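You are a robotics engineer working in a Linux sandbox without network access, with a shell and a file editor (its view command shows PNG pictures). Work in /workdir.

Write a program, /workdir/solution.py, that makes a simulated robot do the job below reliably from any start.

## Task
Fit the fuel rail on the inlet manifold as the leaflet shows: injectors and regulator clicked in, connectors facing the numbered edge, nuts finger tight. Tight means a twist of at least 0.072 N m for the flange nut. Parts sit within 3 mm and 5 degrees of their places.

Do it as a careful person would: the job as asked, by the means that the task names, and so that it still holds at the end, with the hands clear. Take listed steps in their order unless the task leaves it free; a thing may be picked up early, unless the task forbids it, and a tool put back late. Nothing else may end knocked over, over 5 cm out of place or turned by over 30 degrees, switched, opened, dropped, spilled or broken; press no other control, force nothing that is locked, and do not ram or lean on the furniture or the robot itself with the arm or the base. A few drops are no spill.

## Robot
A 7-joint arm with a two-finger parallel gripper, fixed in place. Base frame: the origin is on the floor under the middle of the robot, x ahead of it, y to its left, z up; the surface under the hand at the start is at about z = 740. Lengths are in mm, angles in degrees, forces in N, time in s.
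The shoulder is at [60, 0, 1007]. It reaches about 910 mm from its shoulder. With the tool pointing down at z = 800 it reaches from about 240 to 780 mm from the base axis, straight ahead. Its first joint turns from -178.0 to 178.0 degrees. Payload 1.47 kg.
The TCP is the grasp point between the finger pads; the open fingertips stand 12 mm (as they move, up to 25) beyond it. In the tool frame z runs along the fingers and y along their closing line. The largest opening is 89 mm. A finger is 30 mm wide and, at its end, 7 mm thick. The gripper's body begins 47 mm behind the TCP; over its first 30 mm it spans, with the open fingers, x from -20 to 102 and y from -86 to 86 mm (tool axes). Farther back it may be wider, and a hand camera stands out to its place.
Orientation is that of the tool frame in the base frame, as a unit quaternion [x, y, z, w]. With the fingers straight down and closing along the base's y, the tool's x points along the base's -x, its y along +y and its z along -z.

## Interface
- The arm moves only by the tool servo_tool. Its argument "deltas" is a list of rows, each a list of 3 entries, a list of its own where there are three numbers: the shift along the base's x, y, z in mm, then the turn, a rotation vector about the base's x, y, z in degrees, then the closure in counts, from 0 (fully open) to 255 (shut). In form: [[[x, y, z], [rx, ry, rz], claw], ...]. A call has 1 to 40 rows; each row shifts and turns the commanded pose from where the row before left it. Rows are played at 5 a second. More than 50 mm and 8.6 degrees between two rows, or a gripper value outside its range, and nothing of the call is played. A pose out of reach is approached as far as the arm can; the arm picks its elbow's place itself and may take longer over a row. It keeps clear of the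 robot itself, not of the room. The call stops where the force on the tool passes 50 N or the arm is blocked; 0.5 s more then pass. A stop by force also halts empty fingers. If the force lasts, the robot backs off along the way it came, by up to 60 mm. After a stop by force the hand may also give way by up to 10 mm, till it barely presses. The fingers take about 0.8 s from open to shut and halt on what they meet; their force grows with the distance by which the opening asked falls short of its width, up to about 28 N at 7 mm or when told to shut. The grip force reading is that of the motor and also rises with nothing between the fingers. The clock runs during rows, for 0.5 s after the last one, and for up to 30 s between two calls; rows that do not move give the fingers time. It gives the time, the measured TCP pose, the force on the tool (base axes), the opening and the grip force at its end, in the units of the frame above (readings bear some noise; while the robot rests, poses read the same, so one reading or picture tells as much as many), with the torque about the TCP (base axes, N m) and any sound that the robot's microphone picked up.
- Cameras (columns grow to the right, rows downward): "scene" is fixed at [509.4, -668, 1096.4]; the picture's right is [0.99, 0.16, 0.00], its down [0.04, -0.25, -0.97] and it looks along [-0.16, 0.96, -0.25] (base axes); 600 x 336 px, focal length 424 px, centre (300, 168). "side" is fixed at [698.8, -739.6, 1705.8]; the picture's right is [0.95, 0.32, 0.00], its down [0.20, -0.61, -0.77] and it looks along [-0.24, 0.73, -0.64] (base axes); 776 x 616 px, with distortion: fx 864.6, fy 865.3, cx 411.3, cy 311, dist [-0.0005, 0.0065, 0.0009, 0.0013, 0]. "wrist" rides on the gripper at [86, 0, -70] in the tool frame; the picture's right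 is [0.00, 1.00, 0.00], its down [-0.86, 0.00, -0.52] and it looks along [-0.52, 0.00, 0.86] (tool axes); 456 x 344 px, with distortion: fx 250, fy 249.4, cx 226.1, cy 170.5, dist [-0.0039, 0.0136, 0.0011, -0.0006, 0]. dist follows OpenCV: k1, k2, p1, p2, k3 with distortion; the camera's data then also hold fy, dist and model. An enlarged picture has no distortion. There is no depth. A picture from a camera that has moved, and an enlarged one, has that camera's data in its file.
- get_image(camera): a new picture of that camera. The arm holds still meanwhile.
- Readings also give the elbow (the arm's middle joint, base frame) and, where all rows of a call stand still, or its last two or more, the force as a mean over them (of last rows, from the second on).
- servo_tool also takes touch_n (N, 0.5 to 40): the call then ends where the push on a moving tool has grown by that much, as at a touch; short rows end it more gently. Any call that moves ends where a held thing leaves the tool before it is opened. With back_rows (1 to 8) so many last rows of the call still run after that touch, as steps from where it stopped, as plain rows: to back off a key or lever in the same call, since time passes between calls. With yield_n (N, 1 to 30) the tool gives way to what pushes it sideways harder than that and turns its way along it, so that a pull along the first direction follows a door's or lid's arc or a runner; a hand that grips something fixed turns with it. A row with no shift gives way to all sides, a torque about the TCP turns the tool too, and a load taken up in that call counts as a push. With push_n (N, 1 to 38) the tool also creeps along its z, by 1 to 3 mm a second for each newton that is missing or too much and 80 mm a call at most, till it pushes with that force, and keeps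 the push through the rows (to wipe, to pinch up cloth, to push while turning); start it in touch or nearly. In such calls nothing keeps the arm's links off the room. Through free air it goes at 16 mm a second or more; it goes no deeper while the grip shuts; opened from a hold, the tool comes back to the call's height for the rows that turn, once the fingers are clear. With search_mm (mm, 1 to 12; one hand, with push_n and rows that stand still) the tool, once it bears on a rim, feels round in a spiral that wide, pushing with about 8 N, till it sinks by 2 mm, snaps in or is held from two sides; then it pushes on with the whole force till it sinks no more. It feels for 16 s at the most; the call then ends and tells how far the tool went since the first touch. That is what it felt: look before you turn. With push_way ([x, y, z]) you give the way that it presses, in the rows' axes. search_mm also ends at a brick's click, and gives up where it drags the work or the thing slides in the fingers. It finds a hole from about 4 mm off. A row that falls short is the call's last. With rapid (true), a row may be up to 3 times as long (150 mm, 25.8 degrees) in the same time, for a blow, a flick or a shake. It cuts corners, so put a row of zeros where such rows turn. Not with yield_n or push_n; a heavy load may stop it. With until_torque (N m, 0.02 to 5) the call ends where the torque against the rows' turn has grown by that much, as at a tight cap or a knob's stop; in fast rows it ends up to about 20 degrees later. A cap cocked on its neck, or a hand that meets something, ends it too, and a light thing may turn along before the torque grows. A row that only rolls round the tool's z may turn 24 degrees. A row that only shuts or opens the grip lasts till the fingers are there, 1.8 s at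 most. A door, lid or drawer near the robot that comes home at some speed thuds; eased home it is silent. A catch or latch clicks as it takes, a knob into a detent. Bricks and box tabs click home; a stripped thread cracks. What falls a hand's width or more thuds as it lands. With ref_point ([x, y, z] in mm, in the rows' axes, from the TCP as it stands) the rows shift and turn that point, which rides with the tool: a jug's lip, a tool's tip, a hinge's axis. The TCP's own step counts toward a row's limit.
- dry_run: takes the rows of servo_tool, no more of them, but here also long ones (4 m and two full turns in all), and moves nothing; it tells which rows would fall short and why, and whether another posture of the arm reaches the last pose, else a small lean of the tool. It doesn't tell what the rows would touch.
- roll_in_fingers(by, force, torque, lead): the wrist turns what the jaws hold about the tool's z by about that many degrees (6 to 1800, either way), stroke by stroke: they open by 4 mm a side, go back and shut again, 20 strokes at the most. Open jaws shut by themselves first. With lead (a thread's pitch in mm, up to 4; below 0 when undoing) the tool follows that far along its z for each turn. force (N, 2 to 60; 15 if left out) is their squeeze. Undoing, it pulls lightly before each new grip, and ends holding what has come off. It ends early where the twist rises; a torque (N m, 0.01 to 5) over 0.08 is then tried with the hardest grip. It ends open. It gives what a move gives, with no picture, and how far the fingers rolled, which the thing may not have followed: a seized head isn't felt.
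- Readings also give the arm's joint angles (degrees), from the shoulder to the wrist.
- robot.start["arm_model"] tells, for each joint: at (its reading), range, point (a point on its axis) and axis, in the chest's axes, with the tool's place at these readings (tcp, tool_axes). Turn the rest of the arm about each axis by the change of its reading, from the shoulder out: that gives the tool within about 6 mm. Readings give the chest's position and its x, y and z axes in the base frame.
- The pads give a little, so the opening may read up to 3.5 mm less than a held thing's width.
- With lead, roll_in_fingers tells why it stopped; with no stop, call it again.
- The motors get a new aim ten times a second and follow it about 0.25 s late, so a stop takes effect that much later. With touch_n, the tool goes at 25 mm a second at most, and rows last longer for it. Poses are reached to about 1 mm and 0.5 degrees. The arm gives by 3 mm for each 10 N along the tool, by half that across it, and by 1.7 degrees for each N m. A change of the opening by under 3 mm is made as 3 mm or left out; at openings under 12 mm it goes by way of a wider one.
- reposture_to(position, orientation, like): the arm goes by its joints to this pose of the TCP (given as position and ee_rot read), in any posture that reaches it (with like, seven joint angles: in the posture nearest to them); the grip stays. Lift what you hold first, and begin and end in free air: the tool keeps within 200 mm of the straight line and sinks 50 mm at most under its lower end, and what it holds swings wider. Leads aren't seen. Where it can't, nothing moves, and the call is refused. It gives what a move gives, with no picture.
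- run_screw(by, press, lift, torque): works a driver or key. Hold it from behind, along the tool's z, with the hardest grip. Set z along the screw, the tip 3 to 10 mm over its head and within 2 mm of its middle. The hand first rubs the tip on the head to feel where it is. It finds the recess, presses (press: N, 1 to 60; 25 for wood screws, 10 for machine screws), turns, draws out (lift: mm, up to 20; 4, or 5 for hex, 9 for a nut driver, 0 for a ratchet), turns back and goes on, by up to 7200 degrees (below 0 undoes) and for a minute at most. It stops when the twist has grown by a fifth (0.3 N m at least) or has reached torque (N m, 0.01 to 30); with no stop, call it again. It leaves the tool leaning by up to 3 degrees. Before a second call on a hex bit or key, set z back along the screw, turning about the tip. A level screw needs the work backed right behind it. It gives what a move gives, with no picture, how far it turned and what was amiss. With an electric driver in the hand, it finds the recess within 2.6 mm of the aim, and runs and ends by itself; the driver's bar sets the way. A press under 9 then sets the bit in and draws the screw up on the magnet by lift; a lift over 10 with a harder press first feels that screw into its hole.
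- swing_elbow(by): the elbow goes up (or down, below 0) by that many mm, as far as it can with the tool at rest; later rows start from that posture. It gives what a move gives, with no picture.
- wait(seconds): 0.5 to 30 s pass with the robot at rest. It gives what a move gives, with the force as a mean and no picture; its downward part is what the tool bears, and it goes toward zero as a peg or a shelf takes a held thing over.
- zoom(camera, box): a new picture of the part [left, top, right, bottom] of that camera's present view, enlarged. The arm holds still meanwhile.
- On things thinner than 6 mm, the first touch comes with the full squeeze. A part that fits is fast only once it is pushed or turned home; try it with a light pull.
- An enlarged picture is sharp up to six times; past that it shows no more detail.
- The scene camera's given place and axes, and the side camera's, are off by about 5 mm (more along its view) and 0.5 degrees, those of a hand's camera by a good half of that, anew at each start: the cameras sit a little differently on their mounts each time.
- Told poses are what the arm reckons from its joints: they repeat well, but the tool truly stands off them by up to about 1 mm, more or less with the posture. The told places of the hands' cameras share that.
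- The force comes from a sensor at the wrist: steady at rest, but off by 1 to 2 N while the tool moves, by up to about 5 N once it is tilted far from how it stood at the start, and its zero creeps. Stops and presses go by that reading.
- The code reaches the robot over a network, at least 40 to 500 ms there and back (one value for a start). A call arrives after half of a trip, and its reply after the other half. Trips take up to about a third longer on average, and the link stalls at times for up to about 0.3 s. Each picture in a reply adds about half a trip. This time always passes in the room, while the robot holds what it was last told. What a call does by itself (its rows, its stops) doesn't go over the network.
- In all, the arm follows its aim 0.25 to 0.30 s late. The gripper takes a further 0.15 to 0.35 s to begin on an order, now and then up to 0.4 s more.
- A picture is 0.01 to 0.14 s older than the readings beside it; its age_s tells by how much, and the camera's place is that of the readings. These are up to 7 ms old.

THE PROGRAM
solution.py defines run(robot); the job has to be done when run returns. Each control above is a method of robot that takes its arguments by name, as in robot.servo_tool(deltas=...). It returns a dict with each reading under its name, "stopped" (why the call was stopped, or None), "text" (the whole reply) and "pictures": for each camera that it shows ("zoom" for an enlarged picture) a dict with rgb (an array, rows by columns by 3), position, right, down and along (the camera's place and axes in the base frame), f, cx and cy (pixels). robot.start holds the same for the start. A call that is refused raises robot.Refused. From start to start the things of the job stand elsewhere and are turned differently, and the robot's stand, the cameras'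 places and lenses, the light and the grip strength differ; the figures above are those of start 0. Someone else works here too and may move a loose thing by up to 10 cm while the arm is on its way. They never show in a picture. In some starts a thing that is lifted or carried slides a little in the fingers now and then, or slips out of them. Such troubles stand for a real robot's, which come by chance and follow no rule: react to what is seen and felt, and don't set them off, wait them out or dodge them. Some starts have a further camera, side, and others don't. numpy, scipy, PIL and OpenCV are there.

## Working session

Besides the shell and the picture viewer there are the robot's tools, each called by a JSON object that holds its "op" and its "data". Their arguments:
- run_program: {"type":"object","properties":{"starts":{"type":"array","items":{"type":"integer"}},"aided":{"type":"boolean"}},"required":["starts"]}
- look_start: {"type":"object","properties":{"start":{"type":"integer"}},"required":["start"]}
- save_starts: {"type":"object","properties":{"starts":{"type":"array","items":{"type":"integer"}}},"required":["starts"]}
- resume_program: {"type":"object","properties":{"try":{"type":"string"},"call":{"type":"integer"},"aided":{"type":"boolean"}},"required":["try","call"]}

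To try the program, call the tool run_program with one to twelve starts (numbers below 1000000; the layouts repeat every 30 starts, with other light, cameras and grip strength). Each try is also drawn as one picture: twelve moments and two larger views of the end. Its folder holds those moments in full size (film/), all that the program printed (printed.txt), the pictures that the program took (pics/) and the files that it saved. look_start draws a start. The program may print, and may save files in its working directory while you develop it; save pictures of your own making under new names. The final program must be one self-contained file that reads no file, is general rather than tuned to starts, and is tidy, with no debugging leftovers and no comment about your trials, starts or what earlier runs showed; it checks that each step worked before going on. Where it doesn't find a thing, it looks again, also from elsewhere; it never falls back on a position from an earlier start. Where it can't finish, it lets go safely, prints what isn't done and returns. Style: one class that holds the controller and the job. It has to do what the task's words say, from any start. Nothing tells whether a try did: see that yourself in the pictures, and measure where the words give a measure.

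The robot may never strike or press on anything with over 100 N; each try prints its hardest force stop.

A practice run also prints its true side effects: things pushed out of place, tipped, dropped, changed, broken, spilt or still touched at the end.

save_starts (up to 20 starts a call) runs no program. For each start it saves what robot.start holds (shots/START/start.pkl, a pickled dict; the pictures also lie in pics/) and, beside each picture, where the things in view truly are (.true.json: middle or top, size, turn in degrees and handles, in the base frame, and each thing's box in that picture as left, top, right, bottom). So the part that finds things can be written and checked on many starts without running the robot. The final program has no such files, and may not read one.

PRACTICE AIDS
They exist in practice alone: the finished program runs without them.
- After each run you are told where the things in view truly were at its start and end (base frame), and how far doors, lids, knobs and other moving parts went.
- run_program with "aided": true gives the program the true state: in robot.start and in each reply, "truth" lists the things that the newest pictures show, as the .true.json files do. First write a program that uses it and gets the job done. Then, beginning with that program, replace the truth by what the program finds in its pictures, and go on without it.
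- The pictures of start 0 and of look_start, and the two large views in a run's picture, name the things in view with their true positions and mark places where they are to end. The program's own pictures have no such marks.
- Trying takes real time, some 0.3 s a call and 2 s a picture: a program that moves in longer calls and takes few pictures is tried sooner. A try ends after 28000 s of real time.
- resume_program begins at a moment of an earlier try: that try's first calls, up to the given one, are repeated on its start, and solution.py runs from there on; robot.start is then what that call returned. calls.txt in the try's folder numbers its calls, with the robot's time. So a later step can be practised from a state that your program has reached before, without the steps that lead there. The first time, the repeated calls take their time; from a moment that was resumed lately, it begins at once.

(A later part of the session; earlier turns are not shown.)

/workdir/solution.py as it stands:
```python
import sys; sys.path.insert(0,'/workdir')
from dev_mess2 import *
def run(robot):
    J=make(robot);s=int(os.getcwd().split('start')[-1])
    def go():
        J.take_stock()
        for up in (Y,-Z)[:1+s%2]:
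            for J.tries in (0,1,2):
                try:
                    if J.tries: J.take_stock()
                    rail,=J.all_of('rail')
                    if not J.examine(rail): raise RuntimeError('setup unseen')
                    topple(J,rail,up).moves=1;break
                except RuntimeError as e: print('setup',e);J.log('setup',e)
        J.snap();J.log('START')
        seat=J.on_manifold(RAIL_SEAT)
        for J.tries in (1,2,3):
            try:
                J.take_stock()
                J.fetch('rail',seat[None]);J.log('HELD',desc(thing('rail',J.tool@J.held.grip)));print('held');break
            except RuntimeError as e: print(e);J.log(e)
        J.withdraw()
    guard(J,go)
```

```bash
cd /workdir && cp job.py solution.py && wc -l solution.py && python3 -c "import ast;ast.parse(open('solution.py').read())" && diff job_v8.py job.py
```

```text
1732 solution.py
182c182
< Y, Z = np.eye(3)[1:]
---
> X, Y, Z = np.eye(3)
191c191,192
<             + [((0, 0, 13), [Y, -Y], 22, 4), ((0, 10, 22), [Z, -Z], 20, 0)]}
---
>             + [((0, 0, 13), [Y, -Y], 22, 4), ((0, 10, 22), [Z, -Z], 20, 0)]
>             + [((x, 25, 29), [X, -X], 22, 30) for x, _, _ in TABS]}
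738c739
<     def route(self, goal):
---
>     def route(self, goal, margin=22.0):
766c767
<             needed = np.full(count, 22.0)
---
>             needed = np.full(count, margin)
775a777,778
>             if before[1] < 0 and margin > 10:
>                 return self.route(goal, 10.0)
787c790
<         stopped = self.follow(self.route(goal), step=30 if self.held else 48)
---
>         stopped = self.follow(self.route(goal), step=18 if self.held else 48)
1090a1094,1095
>         if rail.pose[2, 3] < TABLE + 5:
>             rail.pose = shift(*rail.pose[:2, 3], TABLE) @ turn(z=heading(rail.pose[:3, 0]))
1286c1291,1293
<         options, top = [], Y if part.kind == 'rail' and part.pose[2, 2] < -0.5 else Z
---
>         options, top, steepest, topples = [], Z, STEEPEST, 180
>         if part.kind == 'rail':
>             top, steepest, topples = (Y, 52, 42) if part.pose[2, 2] < -0.5 else (Z, 52, 12)
1290,1291c1297,1300
<             lean = min(np.degrees(np.arccos(np.clip(-up[2], -1, 1))), 66 if part.kind == 'rail' else STEEPEST)
<             attitude = turn(x=180) @ turn(*lean * unit(np.cross(Z, up))) @ frame(*hold[:3, :3].T)
---
>             lean = np.degrees(np.arccos(np.clip(-up[2], -1, 1)))
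>             if lean > steepest + topples:
>                 continue
>             attitude = turn(x=180) @ turn(*min(lean, steepest) * unit(np.cross(Z, up))) @ frame(*hold[:3, :3].T)
1370c1379,1380
<         self.follow([shift(z=-np.clip(headroom(goal, self.gap), 2, 15)) @ goal], step=2.5, touch_n=3)
---
>         spare = min(headroom(goal, self.gap), headroom(goal, self.held.opening))
>         self.follow([shift(z=-np.clip(spare, 2, 15)) @ goal], step=2.5, touch_n=3)
```

{"op": "run_program", "data": {"starts": [150,151,152,153,154,155,156,157,158,159,160,161]}}

```text
start 150: the program ran to its end; ended at 1396 s after 494 calls; force stops 0; side effects: none; picture: runs/045_start150/film.png
truly, at the start (base frame, mm): fuel rail middle [358.0, 240.0, 762.0], turned -44.0 degrees; rail spacer middle [602.0, -81.0, 750.0], turned 108.0 degrees; rail spacer middle [595.0, 184.0, 750.0], turned 80.0 degrees; fuel injector middle [135.0, 405.0, 750.0], turned 24.0 degrees; fuel injector middle [214.0, 390.0, 750.0], turned 38.0 degrees; fuel injector middle [249.0, 525.0, 751.0], turned 129.0 degrees; fuel injector middle [106.0, 658.0, 750.0], turned -137.0 degrees; pressure regulator middle [499.0, 1.0, 761.0], turned 43.0 degrees; flange nut middle [205.0, 299.0, 745.0], turned -171.0 degrees; flange nut middle [526.0, 84.0, 745.0], turned -58.0 degrees; injector block middle [149.0, 559.0, 751.0], turned -45.0 degrees
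truly, at the end (base frame, mm): fuel rail middle [405.0, 354.0, 850.0], turned -45.0 degrees; rail spacer middle [358.0, 423.0, 843.0], turned 168.0 degrees; rail spacer middle [494.0, 288.0, 843.0], turned 170.0 degrees; fuel injector middle [296.0, 429.0, 806.0], turned -45.0 degrees; fuel injector middle [500.0, 226.0, 806.0], turned -46.0 degrees; fuel injector middle [364.0, 361.0, 806.0], turned -44.0 degrees; fuel injector middle [432.0, 293.0, 806.0], turned -44.0 degrees; pressure regulator middle [523.0, 214.0, 892.0], turned 138.0 degrees; flange nut middle [494.0, 288.0, 864.0], turned 134.0 degrees; flange nut middle [359.0, 423.0, 864.0], turned -42.0 degrees; regulator block middle [693.0, 155.0, 751.0], turned -45.0 degrees; fuel rail leaflet middle [585.0, 484.0, 873.0], turned -42.0 degrees
All parts are fitted.

start 151: the program ran to its end; ended at 1537 s after 519 calls; force stops 0; side effects: none; picture: runs/045_start151/film.png
truly, at the start (base frame, mm): fuel rail middle [293.0, 283.0, 762.0], turned -41.0 degrees; rail spacer middle [588.0, 398.0, 750.0], turned 92.0 degrees; rail spacer middle [485.0, 94.0, 750.0], turned -135.0 degrees; fuel injector middle [45.0, 542.0, 750.0], turned -74.0 degrees; fuel injector middle [325.0, 334.0, 751.0], turned -92.0 degrees; fuel injector middle [316.0, 578.0, 757.0], turned 108.0 degrees; fuel injector middle [206.0, 240.0, 750.0], turned -113.0 degrees; pressure regulator middle [615.0, -67.0, 761.0], turned 55.0 degrees; flange nut middle [622.0, 32.0, 745.0], turned -56.0 degrees; flange nut middle [754.0, 13.0, 745.0], turned -99.0 degrees
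truly, at the end (base frame, mm): fuel rail middle [405.0, 354.0, 850.0], turned -45.0 degrees; rail spacer middle [494.0, 287.0, 843.0], turned 102.0 degrees; rail spacer middle [358.0, 423.0, 843.0], turned -107.0 degrees; fuel injector middle [432.0, 293.0, 806.0], turned -45.0 degrees; fuel injector middle [364.0, 361.0, 806.0], turned -45.0 degrees; fuel injector middle [500.0, 226.0, 806.0], turned -45.0 degrees; fuel injector middle [296.0, 429.0, 806.0], turned -45.0 degrees; pressure regulator middle [523.0, 215.0, 892.0], turned 15.0 degrees; flange nut middle [494.0, 288.0, 864.0], turned -9.0 degrees; flange nut middle [359.0, 423.0, 864.0], turned -50.0 degrees; regulator block middle [693.0, 155.0, 751.0], turned -45.0 degrees
All parts are fitted.

start 152: the program ran to its end; ended at 1532 s after 512 calls; force stops 0; side effects: none; picture: runs/045_start152/film.png
truly, at the start (base frame, mm): fuel rail middle [394.0, 300.0, 762.0], turned 139.0 degrees; rail spacer middle [771.0, 265.0, 750.0], turned -14.0 degrees; rail spacer middle [853.0, 111.0, 750.0], turned -97.0 degrees; fuel injector middle [303.0, 721.0, 750.0], turned -140.0 degrees; fuel injector middle [375.0, 562.0, 750.0], turned -87.0 degrees; fuel injector middle [232.0, 286.0, 750.0], turned -98.0 degrees; fuel injector middle [168.0, 628.0, 750.0], turned -3.0 degrees; pressure regulator middle [661.0, 108.0, 761.0], turned -29.0 degrees; flange nut middle [709.0, -62.0, 745.0], turned 43.0 degrees; flange nut middle [371.0, 175.0, 745.0], turned 137.0 degrees; fuel rail leaflet middle [615.0, 600.0, 873.0], turned -40.0 degrees; injector block middle [273.0, 636.0, 751.0], turned -34.0 degrees
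truly, at the end (base frame, mm): fuel rail middle [475.0, 354.0, 850.0], turned -45.0 degrees; rail spacer middle [429.0, 423.0, 843.0], turned -101.0 degrees; rail spacer middle [564.0, 287.0, 843.0], turned 173.0 degrees; fuel injector middle [571.0, 226.0, 806.0], turned -45.0 degrees; fuel injector middle [435.0, 361.0, 806.0], turned -45.0 degrees; fuel injector middle [367.0, 429.0, 806.0], turned -45.0 degrees; fuel injector middle [503.0, 294.0, 806.0], turned -45.0 degrees; pressure regulator middle [594.0, 215.0, 892.0], turned 118.0 degrees; flange nut middle [429.0, 424.0, 864.0], turned 62.0 degrees; flange nut middle [565.0, 288.0, 864.0], turned 104.0 degrees; regulator block middle [764.0, 156.0, 751.0], turned -45.0 degrees
All parts are fitted.

start 153: the program ran to its end; ended at 1586 s after 504 calls; force stops 0; side effects: none; picture: runs/045_start153/film.png
truly, at the start (base frame, mm): fuel rail middle [398.0, 122.0, 762.0], turned 100.0 degrees; rail spacer middle [531.0, -239.0, 750.0], turned -145.0 degrees; rail spacer middle [765.0, -118.0, 750.0], turned -178.0 degrees; fuel injector middle [604.0, 446.0, 750.0], turned 104.0 degrees; fuel injector middle [358.0, 483.0, 750.0], turned 67.0 degrees; fuel injector middle [398.0, 588.0, 750.0], turned 169.0 degrees; fuel injector middle [629.0, 493.0, 750.0], turned 118.0 degrees; pressure regulator middle [371.0, -151.0, 761.0], turned -47.0 degrees; flange nut middle [307.0, 41.0, 745.0], turned 21.0 degrees; flange nut middle [377.0, -215.0, 745.0], turned 62.0 degrees
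truly, at the end (base frame, mm): fuel rail middle [537.0, 164.0, 850.0], turned -90.0 degrees; rail spacer middle [552.0, 246.0, 843.0], turned -115.0 degrees; rail spacer middle [552.0, 53.0, 843.0], turned -117.0 degrees; fuel injector middle [513.0, 102.0, 806.0], turned -90.0 degrees; fuel injector middle [513.0, 294.0, 806.0], turned -90.0 degrees; fuel injector middle [513.0, 6.0, 806.0], turned -90.0 degrees; fuel injector middle [513.0, 198.0, 806.0], turned -89.0 degrees; pressure regulator middle [521.0, -18.0, 892.0], turned 104.0 degrees; flange nut middle [553.0, 54.0, 864.0], turned -17.0 degrees; flange nut middle [553.0, 246.0, 864.0], turned 101.0 degrees; fuel rail leaflet middle [781.0, 152.0, 873.0], turned -90.0 degrees; regulator block middle [600.0, -180.0, 751.0], turned -90.0 degrees
All parts are fitted.

start 154: the program ran to its end; ended at 1713 s after 589 calls; force stops 0; side effects: none; picture: runs/045_start154/film.png
truly, at the start (base frame, mm): fuel rail middle [441.0, 68.0, 762.0], turned -98.0 degrees; rail spacer middle [631.0, -160.0, 750.0], turned -164.0 degrees; rail spacer middle [479.0, -187.0, 750.0], turned -11.0 degrees; fuel injector middle [421.0, 468.0, 750.0], turned -122.0 degrees; fuel injector middle [378.0, 293.0, 750.0], turned -137.0 degrees; fuel injector middle [557.0, 511.0, 750.0], turned 130.0 degrees; fuel injector middle [641.0, 404.0, 750.0], turned 47.0 degrees; pressure regulator middle [334.0, -94.0, 761.0], turned -29.0 degrees; flange nut middle [577.0, -399.0, 745.0], turned 117.0 degrees; flange nut middle [781.0, -197.0, 745.0], turned 153.0 degrees; injector block middle [475.0, 389.0, 751.0], turned -87.0 degrees
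truly, at the end (base frame, mm): fuel rail middle [537.0, 64.0, 850.0], turned -90.0 degrees; rail spacer middle [552.0, -46.0, 843.0], turned -133.0 degrees; rail spacer middle [552.0, 146.0, 843.0], turned 141.0 degrees; fuel injector middle [513.0, 98.0, 806.0], turned -89.0 degrees; fuel injector middle [513.0, 194.0, 806.0], turned -90.0 degrees; fuel injector middle [513.0, -94.0, 806.0], turned -90.0 degrees; fuel injector middle [513.0, 2.0, 806.0], turned -89.0 degrees; pressure regulator middle [522.0, -118.0, 892.0], turned -117.0 degrees; flange nut middle [553.0, 146.0, 864.0], turned 130.0 degrees; flange nut middle [553.0, -46.0, 864.0], turned -116.0 degrees; regulator block middle [600.0, -280.0, 751.0], turned -90.0 degrees
Trying again: the injector is not where it was seen.
Trying again: the spacer is not where it was seen.
All parts are fitted.

start 155: the program ran to its end; ended at 1918 s after 631 calls; force stops 0; side effects: none; picture: runs/045_start155/film.png
truly, at the start (base frame, mm): fuel rail middle [369.0, 215.0, 762.0], turned 65.0 degrees; rail spacer middle [411.0, -204.0, 750.0], turned -88.0 degrees; rail spacer middle [474.0, -132.0, 750.0], turned 84.0 degrees; fuel injector middle [338.0, 527.0, 750.0], turned 174.0 degrees; fuel injector middle [313.0, 535.0, 750.0], turned -23.0 degrees; fuel injector middle [624.0, 555.0, 750.0], turned -60.0 degrees; fuel injector middle [294.0, 478.0, 750.0], turned 111.0 degrees; pressure regulator middle [645.0, -91.0, 761.0], turned 85.0 degrees; flange nut middle [760.0, -6.0, 745.0], turned 33.0 degrees
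truly, at the end (base frame, mm): fuel rail middle [537.0, 164.0, 850.0], turned -90.0 degrees; rail spacer middle [552.0, 246.0, 843.0], turned -29.0 degrees; rail spacer middle [552.0, 54.0, 843.0], turned 115.0 degrees; fuel injector middle [513.0, 6.0, 806.0], turned -90.0 degrees; fuel injector middle [513.0, 102.0, 806.0], turned -90.0 degrees; fuel injector middle [513.0, 294.0, 806.0], turned -90.0 degrees; fuel injector middle [513.0, 198.0, 806.0], turned -90.0 degrees; pressure regulator middle [522.0, -18.0, 892.0], turned 106.0 degrees; flange nut middle [553.0, 246.0, 864.0], turned -156.0 degrees; flange nut middle [553.0, 54.0, 864.0], turned 7.0 degrees; regulator block middle [600.0, -180.0, 751.0], turned -90.0 degrees
Trying again: the injector did not go into its place.
Trying again: the rail did not go into its place.
Trying again: stopped on the way: stopped in row 2: the held thing left the tool; the commanded pose is now the measured one.
All parts are fitted.

start 156: the program ran to its end; ended at 1443 s after 535 calls; force stops 0; side effects: none; picture: runs/045_start156/film.png
truly, at the start (base frame, mm): fuel rail middle [242.0, 329.0, 762.0], turned 138.0 degrees; rail spacer middle [572.0, 165.0, 750.0], turned 8.0 degrees; rail spacer middle [447.0, 263.0, 750.0], turned -102.0 degrees; fuel injector middle [287.0, 567.0, 750.0], turned -57.0 degrees; fuel injector middle [241.0, 670.0, 750.0], turned 24.0 degrees; fuel injector middle [259.0, 514.0, 755.0], turned 173.0 degrees; fuel injector middle [299.0, 391.0, 750.0], turned -42.0 degrees; pressure regulator middle [728.0, 269.0, 761.0], turned -77.0 degrees; flange nut middle [485.0, 134.0, 745.0], turned 132.0 degrees; flange nut middle [446.0, 86.0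, 745.0], turned -155.0 degrees
truly, at the end (base frame, mm): fuel rail middle [440.0, 389.0, 850.0], turned -45.0 degrees; rail spacer middle [393.0, 459.0, 843.0], turned -159.0 degrees; rail spacer middle [530.0, 323.0, 843.0], turned -158.0 degrees; fuel injector middle [535.0, 261.0, 806.0], turned -46.0 degrees; fuel injector middle [400.0, 397.0, 806.0], turned -45.0 degrees; fuel injector middle [332.0, 465.0, 806.0], turned -44.0 degrees; fuel injector middle [468.0, 329.0, 806.0], turned -45.0 degrees; pressure regulator middle [558.0, 249.0, 892.0], turned -32.0 degrees; flange nut middle [394.0, 459.0, 864.0], turned 108.0 degrees; flange nut middle [530.0, 323.0, 864.0], turned -135.0 degrees; regulator block middle [722.0, 186.0, 751.0], turned -48.0 degrees
Trying again: the spacer passed by its place.
Trying again: stopped on the way: stopped in row 6: the held thing left the tool; the commanded pose is now the measured one.
All parts are fitted.

start 157: the program ran to its end; ended at 1631 s after 604 calls; force stops 0; side effects: none; picture: runs/045_start157/film.png
truly, at the start (base frame, mm): fuel rail middle [457.0, -62.0, 762.0], turned -100.0 degrees; rail spacer middle [672.0, -292.0, 750.0], turned 34.0 degrees; rail spacer middle [668.0, -240.0, 750.0], turned -82.0 degrees; fuel injector middle [622.0, 238.0, 750.0], turned 57.0 degrees; fuel injector middle [363.0, 204.0, 750.0], turned 89.0 degrees; fuel injector middle [386.0, 352.0, 750.0], turned -111.0 degrees; fuel injector middle [635.0, 185.0, 750.0], turned 16.0 degrees; pressure regulator middle [476.0, -325.0, 761.0], turned 28.0 degrees; flange nut middle [435.0, -331.0, 745.0], turned -166.0 degrees; flange nut middle [551.0, -453.0, 745.0], turned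 -37.0 degrees; regulator block middle [600.0, -380.0, 751.0], turned -90.0 degrees
truly, at the end (base frame, mm): fuel rail middle [537.0, -36.0, 850.0], turned -90.0 degrees; rail spacer middle [552.0, 46.0, 843.0], turned 65.0 degrees; rail spacer middle [552.0, -146.0, 843.0], turned -99.0 degrees; fuel injector middle [513.0, -98.0, 806.0], turned -89.0 degrees; fuel injector middle [513.0, -2.0, 806.0], turned -90.0 degrees; fuel injector middle [513.0, 94.0, 806.0], turned -91.0 degrees; fuel injector middle [513.0, -194.0, 806.0], turned -90.0 degrees; pressure regulator middle [521.0, -218.0, 892.0], turned 62.0 degrees; flange nut middle [553.0, -146.0, 864.0], turned 167.0 degrees; flange nut middle [553.0, 46.0, 864.0], turned 25.0 degrees; regulator block middle [600.0, -380.0, 751.0], turned -90.0 degrees
Trying again: the injector slipped.
Trying again: the spacer slipped.
All parts are fitted.

start 158: the program ran to its end; ended at 1618 s after 514 calls; force stops 0; side effects: none; picture: runs/045_start158/film.png
truly, at the start (base frame, mm): fuel rail middle [441.0, -186.0, 762.0], turned -90.0 degrees; rail spacer middle [519.0, -101.0, 750.0], turned 152.0 degrees; rail spacer middle [701.0, -408.0, 750.0], turned -61.0 degrees; fuel injector middle [668.0, 119.0, 750.0], turned -49.0 degrees; fuel injector middle [506.0, -26.0, 750.0], turned -3.0 degrees; fuel injector middle [348.0, -15.0, 750.0], turned 144.0 degrees; fuel injector middle [685.0, 200.0, 750.0], turned 47.0 degrees; pressure regulator middle [499.0, -625.0, 761.0], turned 121.0 degrees; flange nut middle [545.0, -491.0, 745.0], turned 64.0 degrees; flange nut middle [379.0, -364.0, 745.0], turned -172.0 degrees
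truly, at the end (base frame, mm): fuel rail middle [587.0, -186.0, 850.0], turned -90.0 degrees; rail spacer middle [602.0, -104.0, 843.0], turned -26.0 degrees; rail spacer middle [602.0, -296.0, 843.0], turned 119.0 degrees; fuel injector middle [563.0, -248.0, 806.0], turned -90.0 degrees; fuel injector middle [563.0, -344.0, 806.0], turned -90.0 degrees; fuel injector middle [563.0, -56.0, 806.0], turned -90.0 degrees; fuel injector middle [563.0, -152.0, 806.0], turned -90.0 degrees; pressure regulator middle [571.0, -368.0, 892.0], turned -9.0 degrees; flange nut middle [603.0, -104.0, 864.0], turned 66.0 degrees; flange nut middle [603.0, -296.0, 864.0], turned -176.0 degrees
Trying again: the regulator slipped.
All parts are fitted.

start 159: the program ran to its end; ended at 1595 s after 512 calls; force stops 0; side effects: none; picture: runs/045_start159/film.png
truly, at the start (base frame, mm): fuel rail middle [366.0, 308.0, 762.0], turned 127.0 degrees; rail spacer middle [311.0, 225.0, 750.0], turned -178.0 degrees; rail spacer middle [632.0, 330.0, 750.0], turned -152.0 degrees; fuel injector middle [153.0, 510.0, 750.0], turned 73.0 degrees; fuel injector middle [212.0, 724.0, 750.0], turned 93.0 degrees; fuel injector middle [442.0, 608.0, 750.0], turned 48.0 degrees; fuel injector middle [85.0, 526.0, 750.0], turned -161.0 degrees; pressure regulator middle [526.0, 86.0, 761.0], turned 172.0 degrees; flange nut middle [627.0, 135.0, 745.0], turned 90.0 degrees; flange nut middle [653.0, 80.0, 745.0], turned -163.0 degrees
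truly, at the end (base frame, mm): fuel rail middle [405.0, 425.0, 850.0], turned -45.0 degrees; rail spacer middle [358.0, 494.0, 843.0], turned -178.0 degrees; rail spacer middle [494.0, 358.0, 843.0], turned -127.0 degrees; fuel injector middle [296.0, 500.0, 806.0], turned -46.0 degrees; fuel injector middle [432.0, 364.0, 806.0], turned -44.0 degrees; fuel injector middle [500.0, 296.0, 806.0], turned -45.0 degrees; fuel injector middle [364.0, 432.0, 806.0], turned -44.0 degrees; pressure regulator middle [523.0, 286.0, 892.0], turned 120.0 degrees; flange nut middle [494.0, 358.0, 864.0], turned 109.0 degrees; flange nut middle [359.0, 494.0, 864.0], turned -155.0 degrees; regulator block middle [693.0, 226.0, 751.0], turned -45.0 degrees
All parts are fitted.

start 160: the program ran to its end; ended at 1605 s after 570 calls; force stops 0; side effects: none; picture: runs/045_start160/film.png
truly, at the start (base frame, mm): fuel rail middle [357.0, -170.0, 762.0], turned 113.0 degrees; rail spacer middle [334.0, -507.0, 750.0], turned 83.0 degrees; rail spacer middle [523.0, -384.0, 750.0], turned -35.0 degrees; fuel injector middle [391.0, 291.0, 750.0], turned -148.0 degrees; fuel injector middle [331.0, 181.0, 750.0], turned 177.0 degrees; fuel injector middle [478.0, 132.0, 750.0], turned 58.0 degrees; fuel injector middle [580.0, 214.0, 750.0], turned -18.0 degrees; pressure regulator middle [707.0, -297.0, 761.0], turned -10.0 degrees; flange nut middle [392.0, -461.0, 745.0], turned 164.0 degrees; flange nut middle [741.0, -337.0, 745.0], turned -28.0 degrees; injector block middle [448.0, 206.0, 751.0], turned -88.0 degrees
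truly, at the end (base frame, mm): fuel rail middle [487.0, -136.0, 850.0], turned -90.0 degrees; rail spacer middle [503.0, -55.0, 843.0], turned 143.0 degrees; rail spacer middle [502.0, -246.0, 843.0], turned -34.0 degrees; fuel injector middle [463.0, -6.0, 806.0], turned -90.0 degrees; fuel injector middle [463.0, -198.0, 806.0], turned -90.0 degrees; fuel injector middle [463.0, -294.0, 806.0], turned -90.0 degrees; fuel injector middle [463.0, -102.0, 806.0], turned -89.0 degrees; pressure regulator middle [472.0, -318.0, 892.0], turned 90.0 degrees; flange nut middle [503.0, -54.0, 864.0], turned -168.0 degrees; flange nut middle [503.0, -246.0, 864.0], turned 180.0 degrees; regulator block middle [550.0, -480.0, 751.0], turned -90.0 degrees
Trying again: the rail did not go into its place.
All parts are fitted.

start 161: the program ran to its end; ended at 1846 s after 618 calls; force stops 0; side effects: none; picture: runs/045_start161/film.png
truly, at the start (base frame, mm): fuel rail middle [399.0, 187.0, 762.0], turned -50.0 degrees; rail spacer middle [862.0, -69.0, 750.0], turned -118.0 degrees; rail spacer middle [654.0, -49.0, 750.0], turned 23.0 degrees; fuel injector middle [370.0, 359.0, 751.0], turned -137.0 degrees; fuel injector middle [203.0, 353.0, 750.0], turned -118.0 degrees; fuel injector middle [337.0, 497.0, 750.0], turned -23.0 degrees; fuel injector middle [473.0, 506.0, 753.0], turned 78.0 degrees; pressure regulator middle [716.0, 2.0, 761.0], turned -8.0 degrees; flange nut middle [572.0, 164.0, 745.0], turned -135.0 degrees; flange nut middle [601.0, 86.0, 745.0], turned -114.0 degrees; injector block middle [280.0, 556.0, 751.0], turned -33.0 degrees
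truly, at the end (base frame, mm): fuel rail middle [546.0, 283.0, 850.0], turned -45.0 degrees; rail spacer middle [635.0, 217.0, 843.0], turned -175.0 degrees; rail spacer middle [499.0, 352.0, 843.0], turned 53.0 degrees; fuel injector middle [506.0, 291.0, 806.0], turned -45.0 degrees; fuel injector middle [438.0, 358.0, 806.0], turned -44.0 degrees; fuel injector middle [641.0, 155.0, 806.0], turned -45.0 degrees; fuel injector middle [574.0, 223.0, 806.0], turned -45.0 degrees; pressure regulator middle [664.0, 144.0, 892.0], turned -74.0 degrees; flange nut middle [636.0, 217.0, 864.0], turned -86.0 degrees; flange nut middle [500.0, 353.0, 864.0], turned -56.0 degrees
Trying again: the injector slipped.
Trying again: the injector slipped.
All parts are fitted.
```

View /workdir/runs/045_start155/film.png

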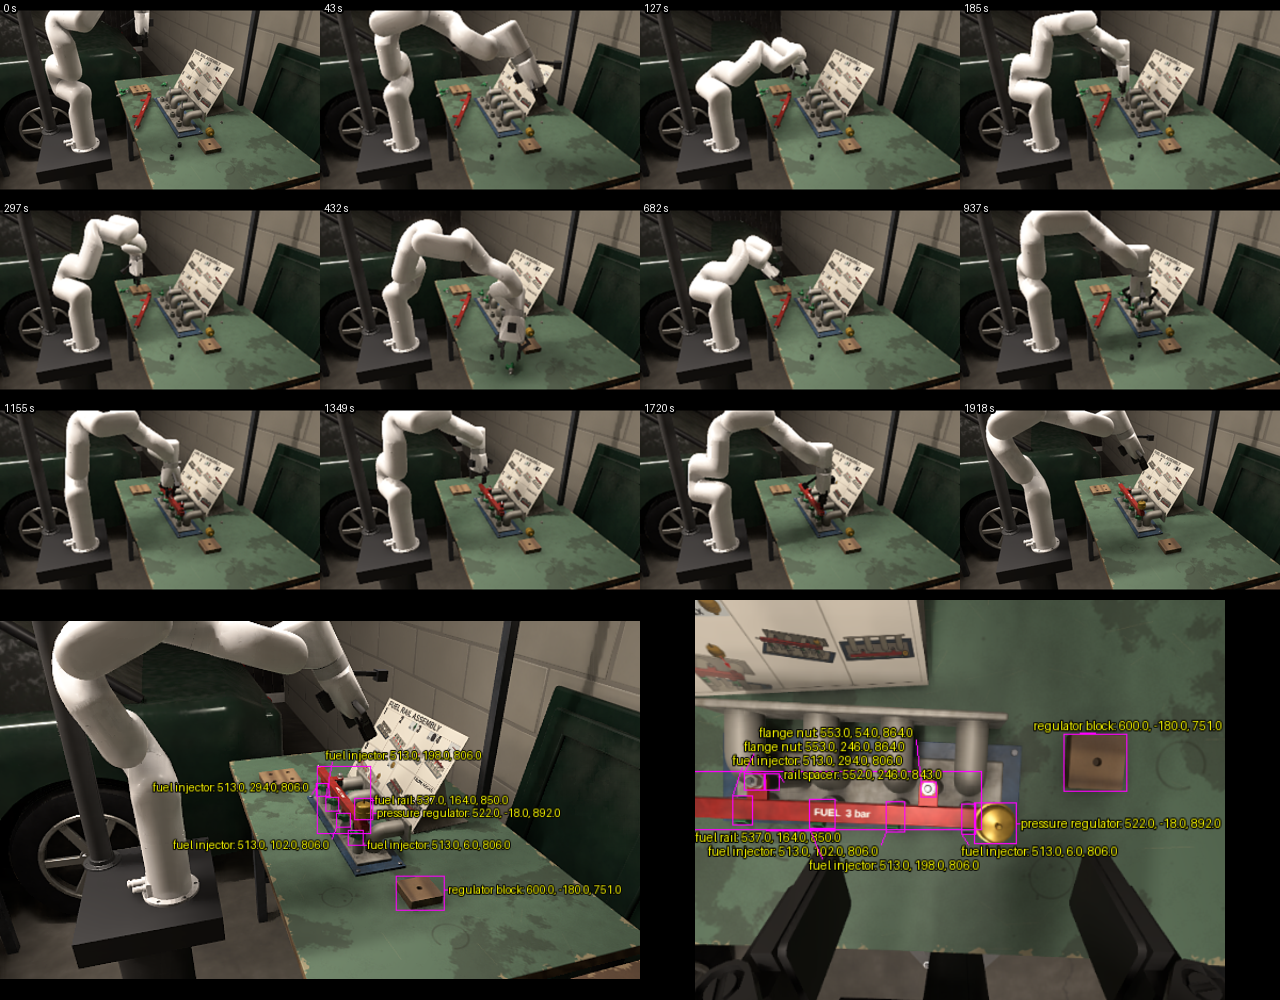

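```bash
cd /workdir && cp job.py job_v9.py && ls runs/045_start155 && tail -5 runs/045_start155/calls.txt
```

```text
calls.txt
film
film.png
pics
printed.txt
solution.py
627 1911.5 s servo_tool
628 1912.7 s servo_tool
629 1914.4 s servo_tool
630 1915.5 s servo_tool
631 1917.7 s servo_tool
```

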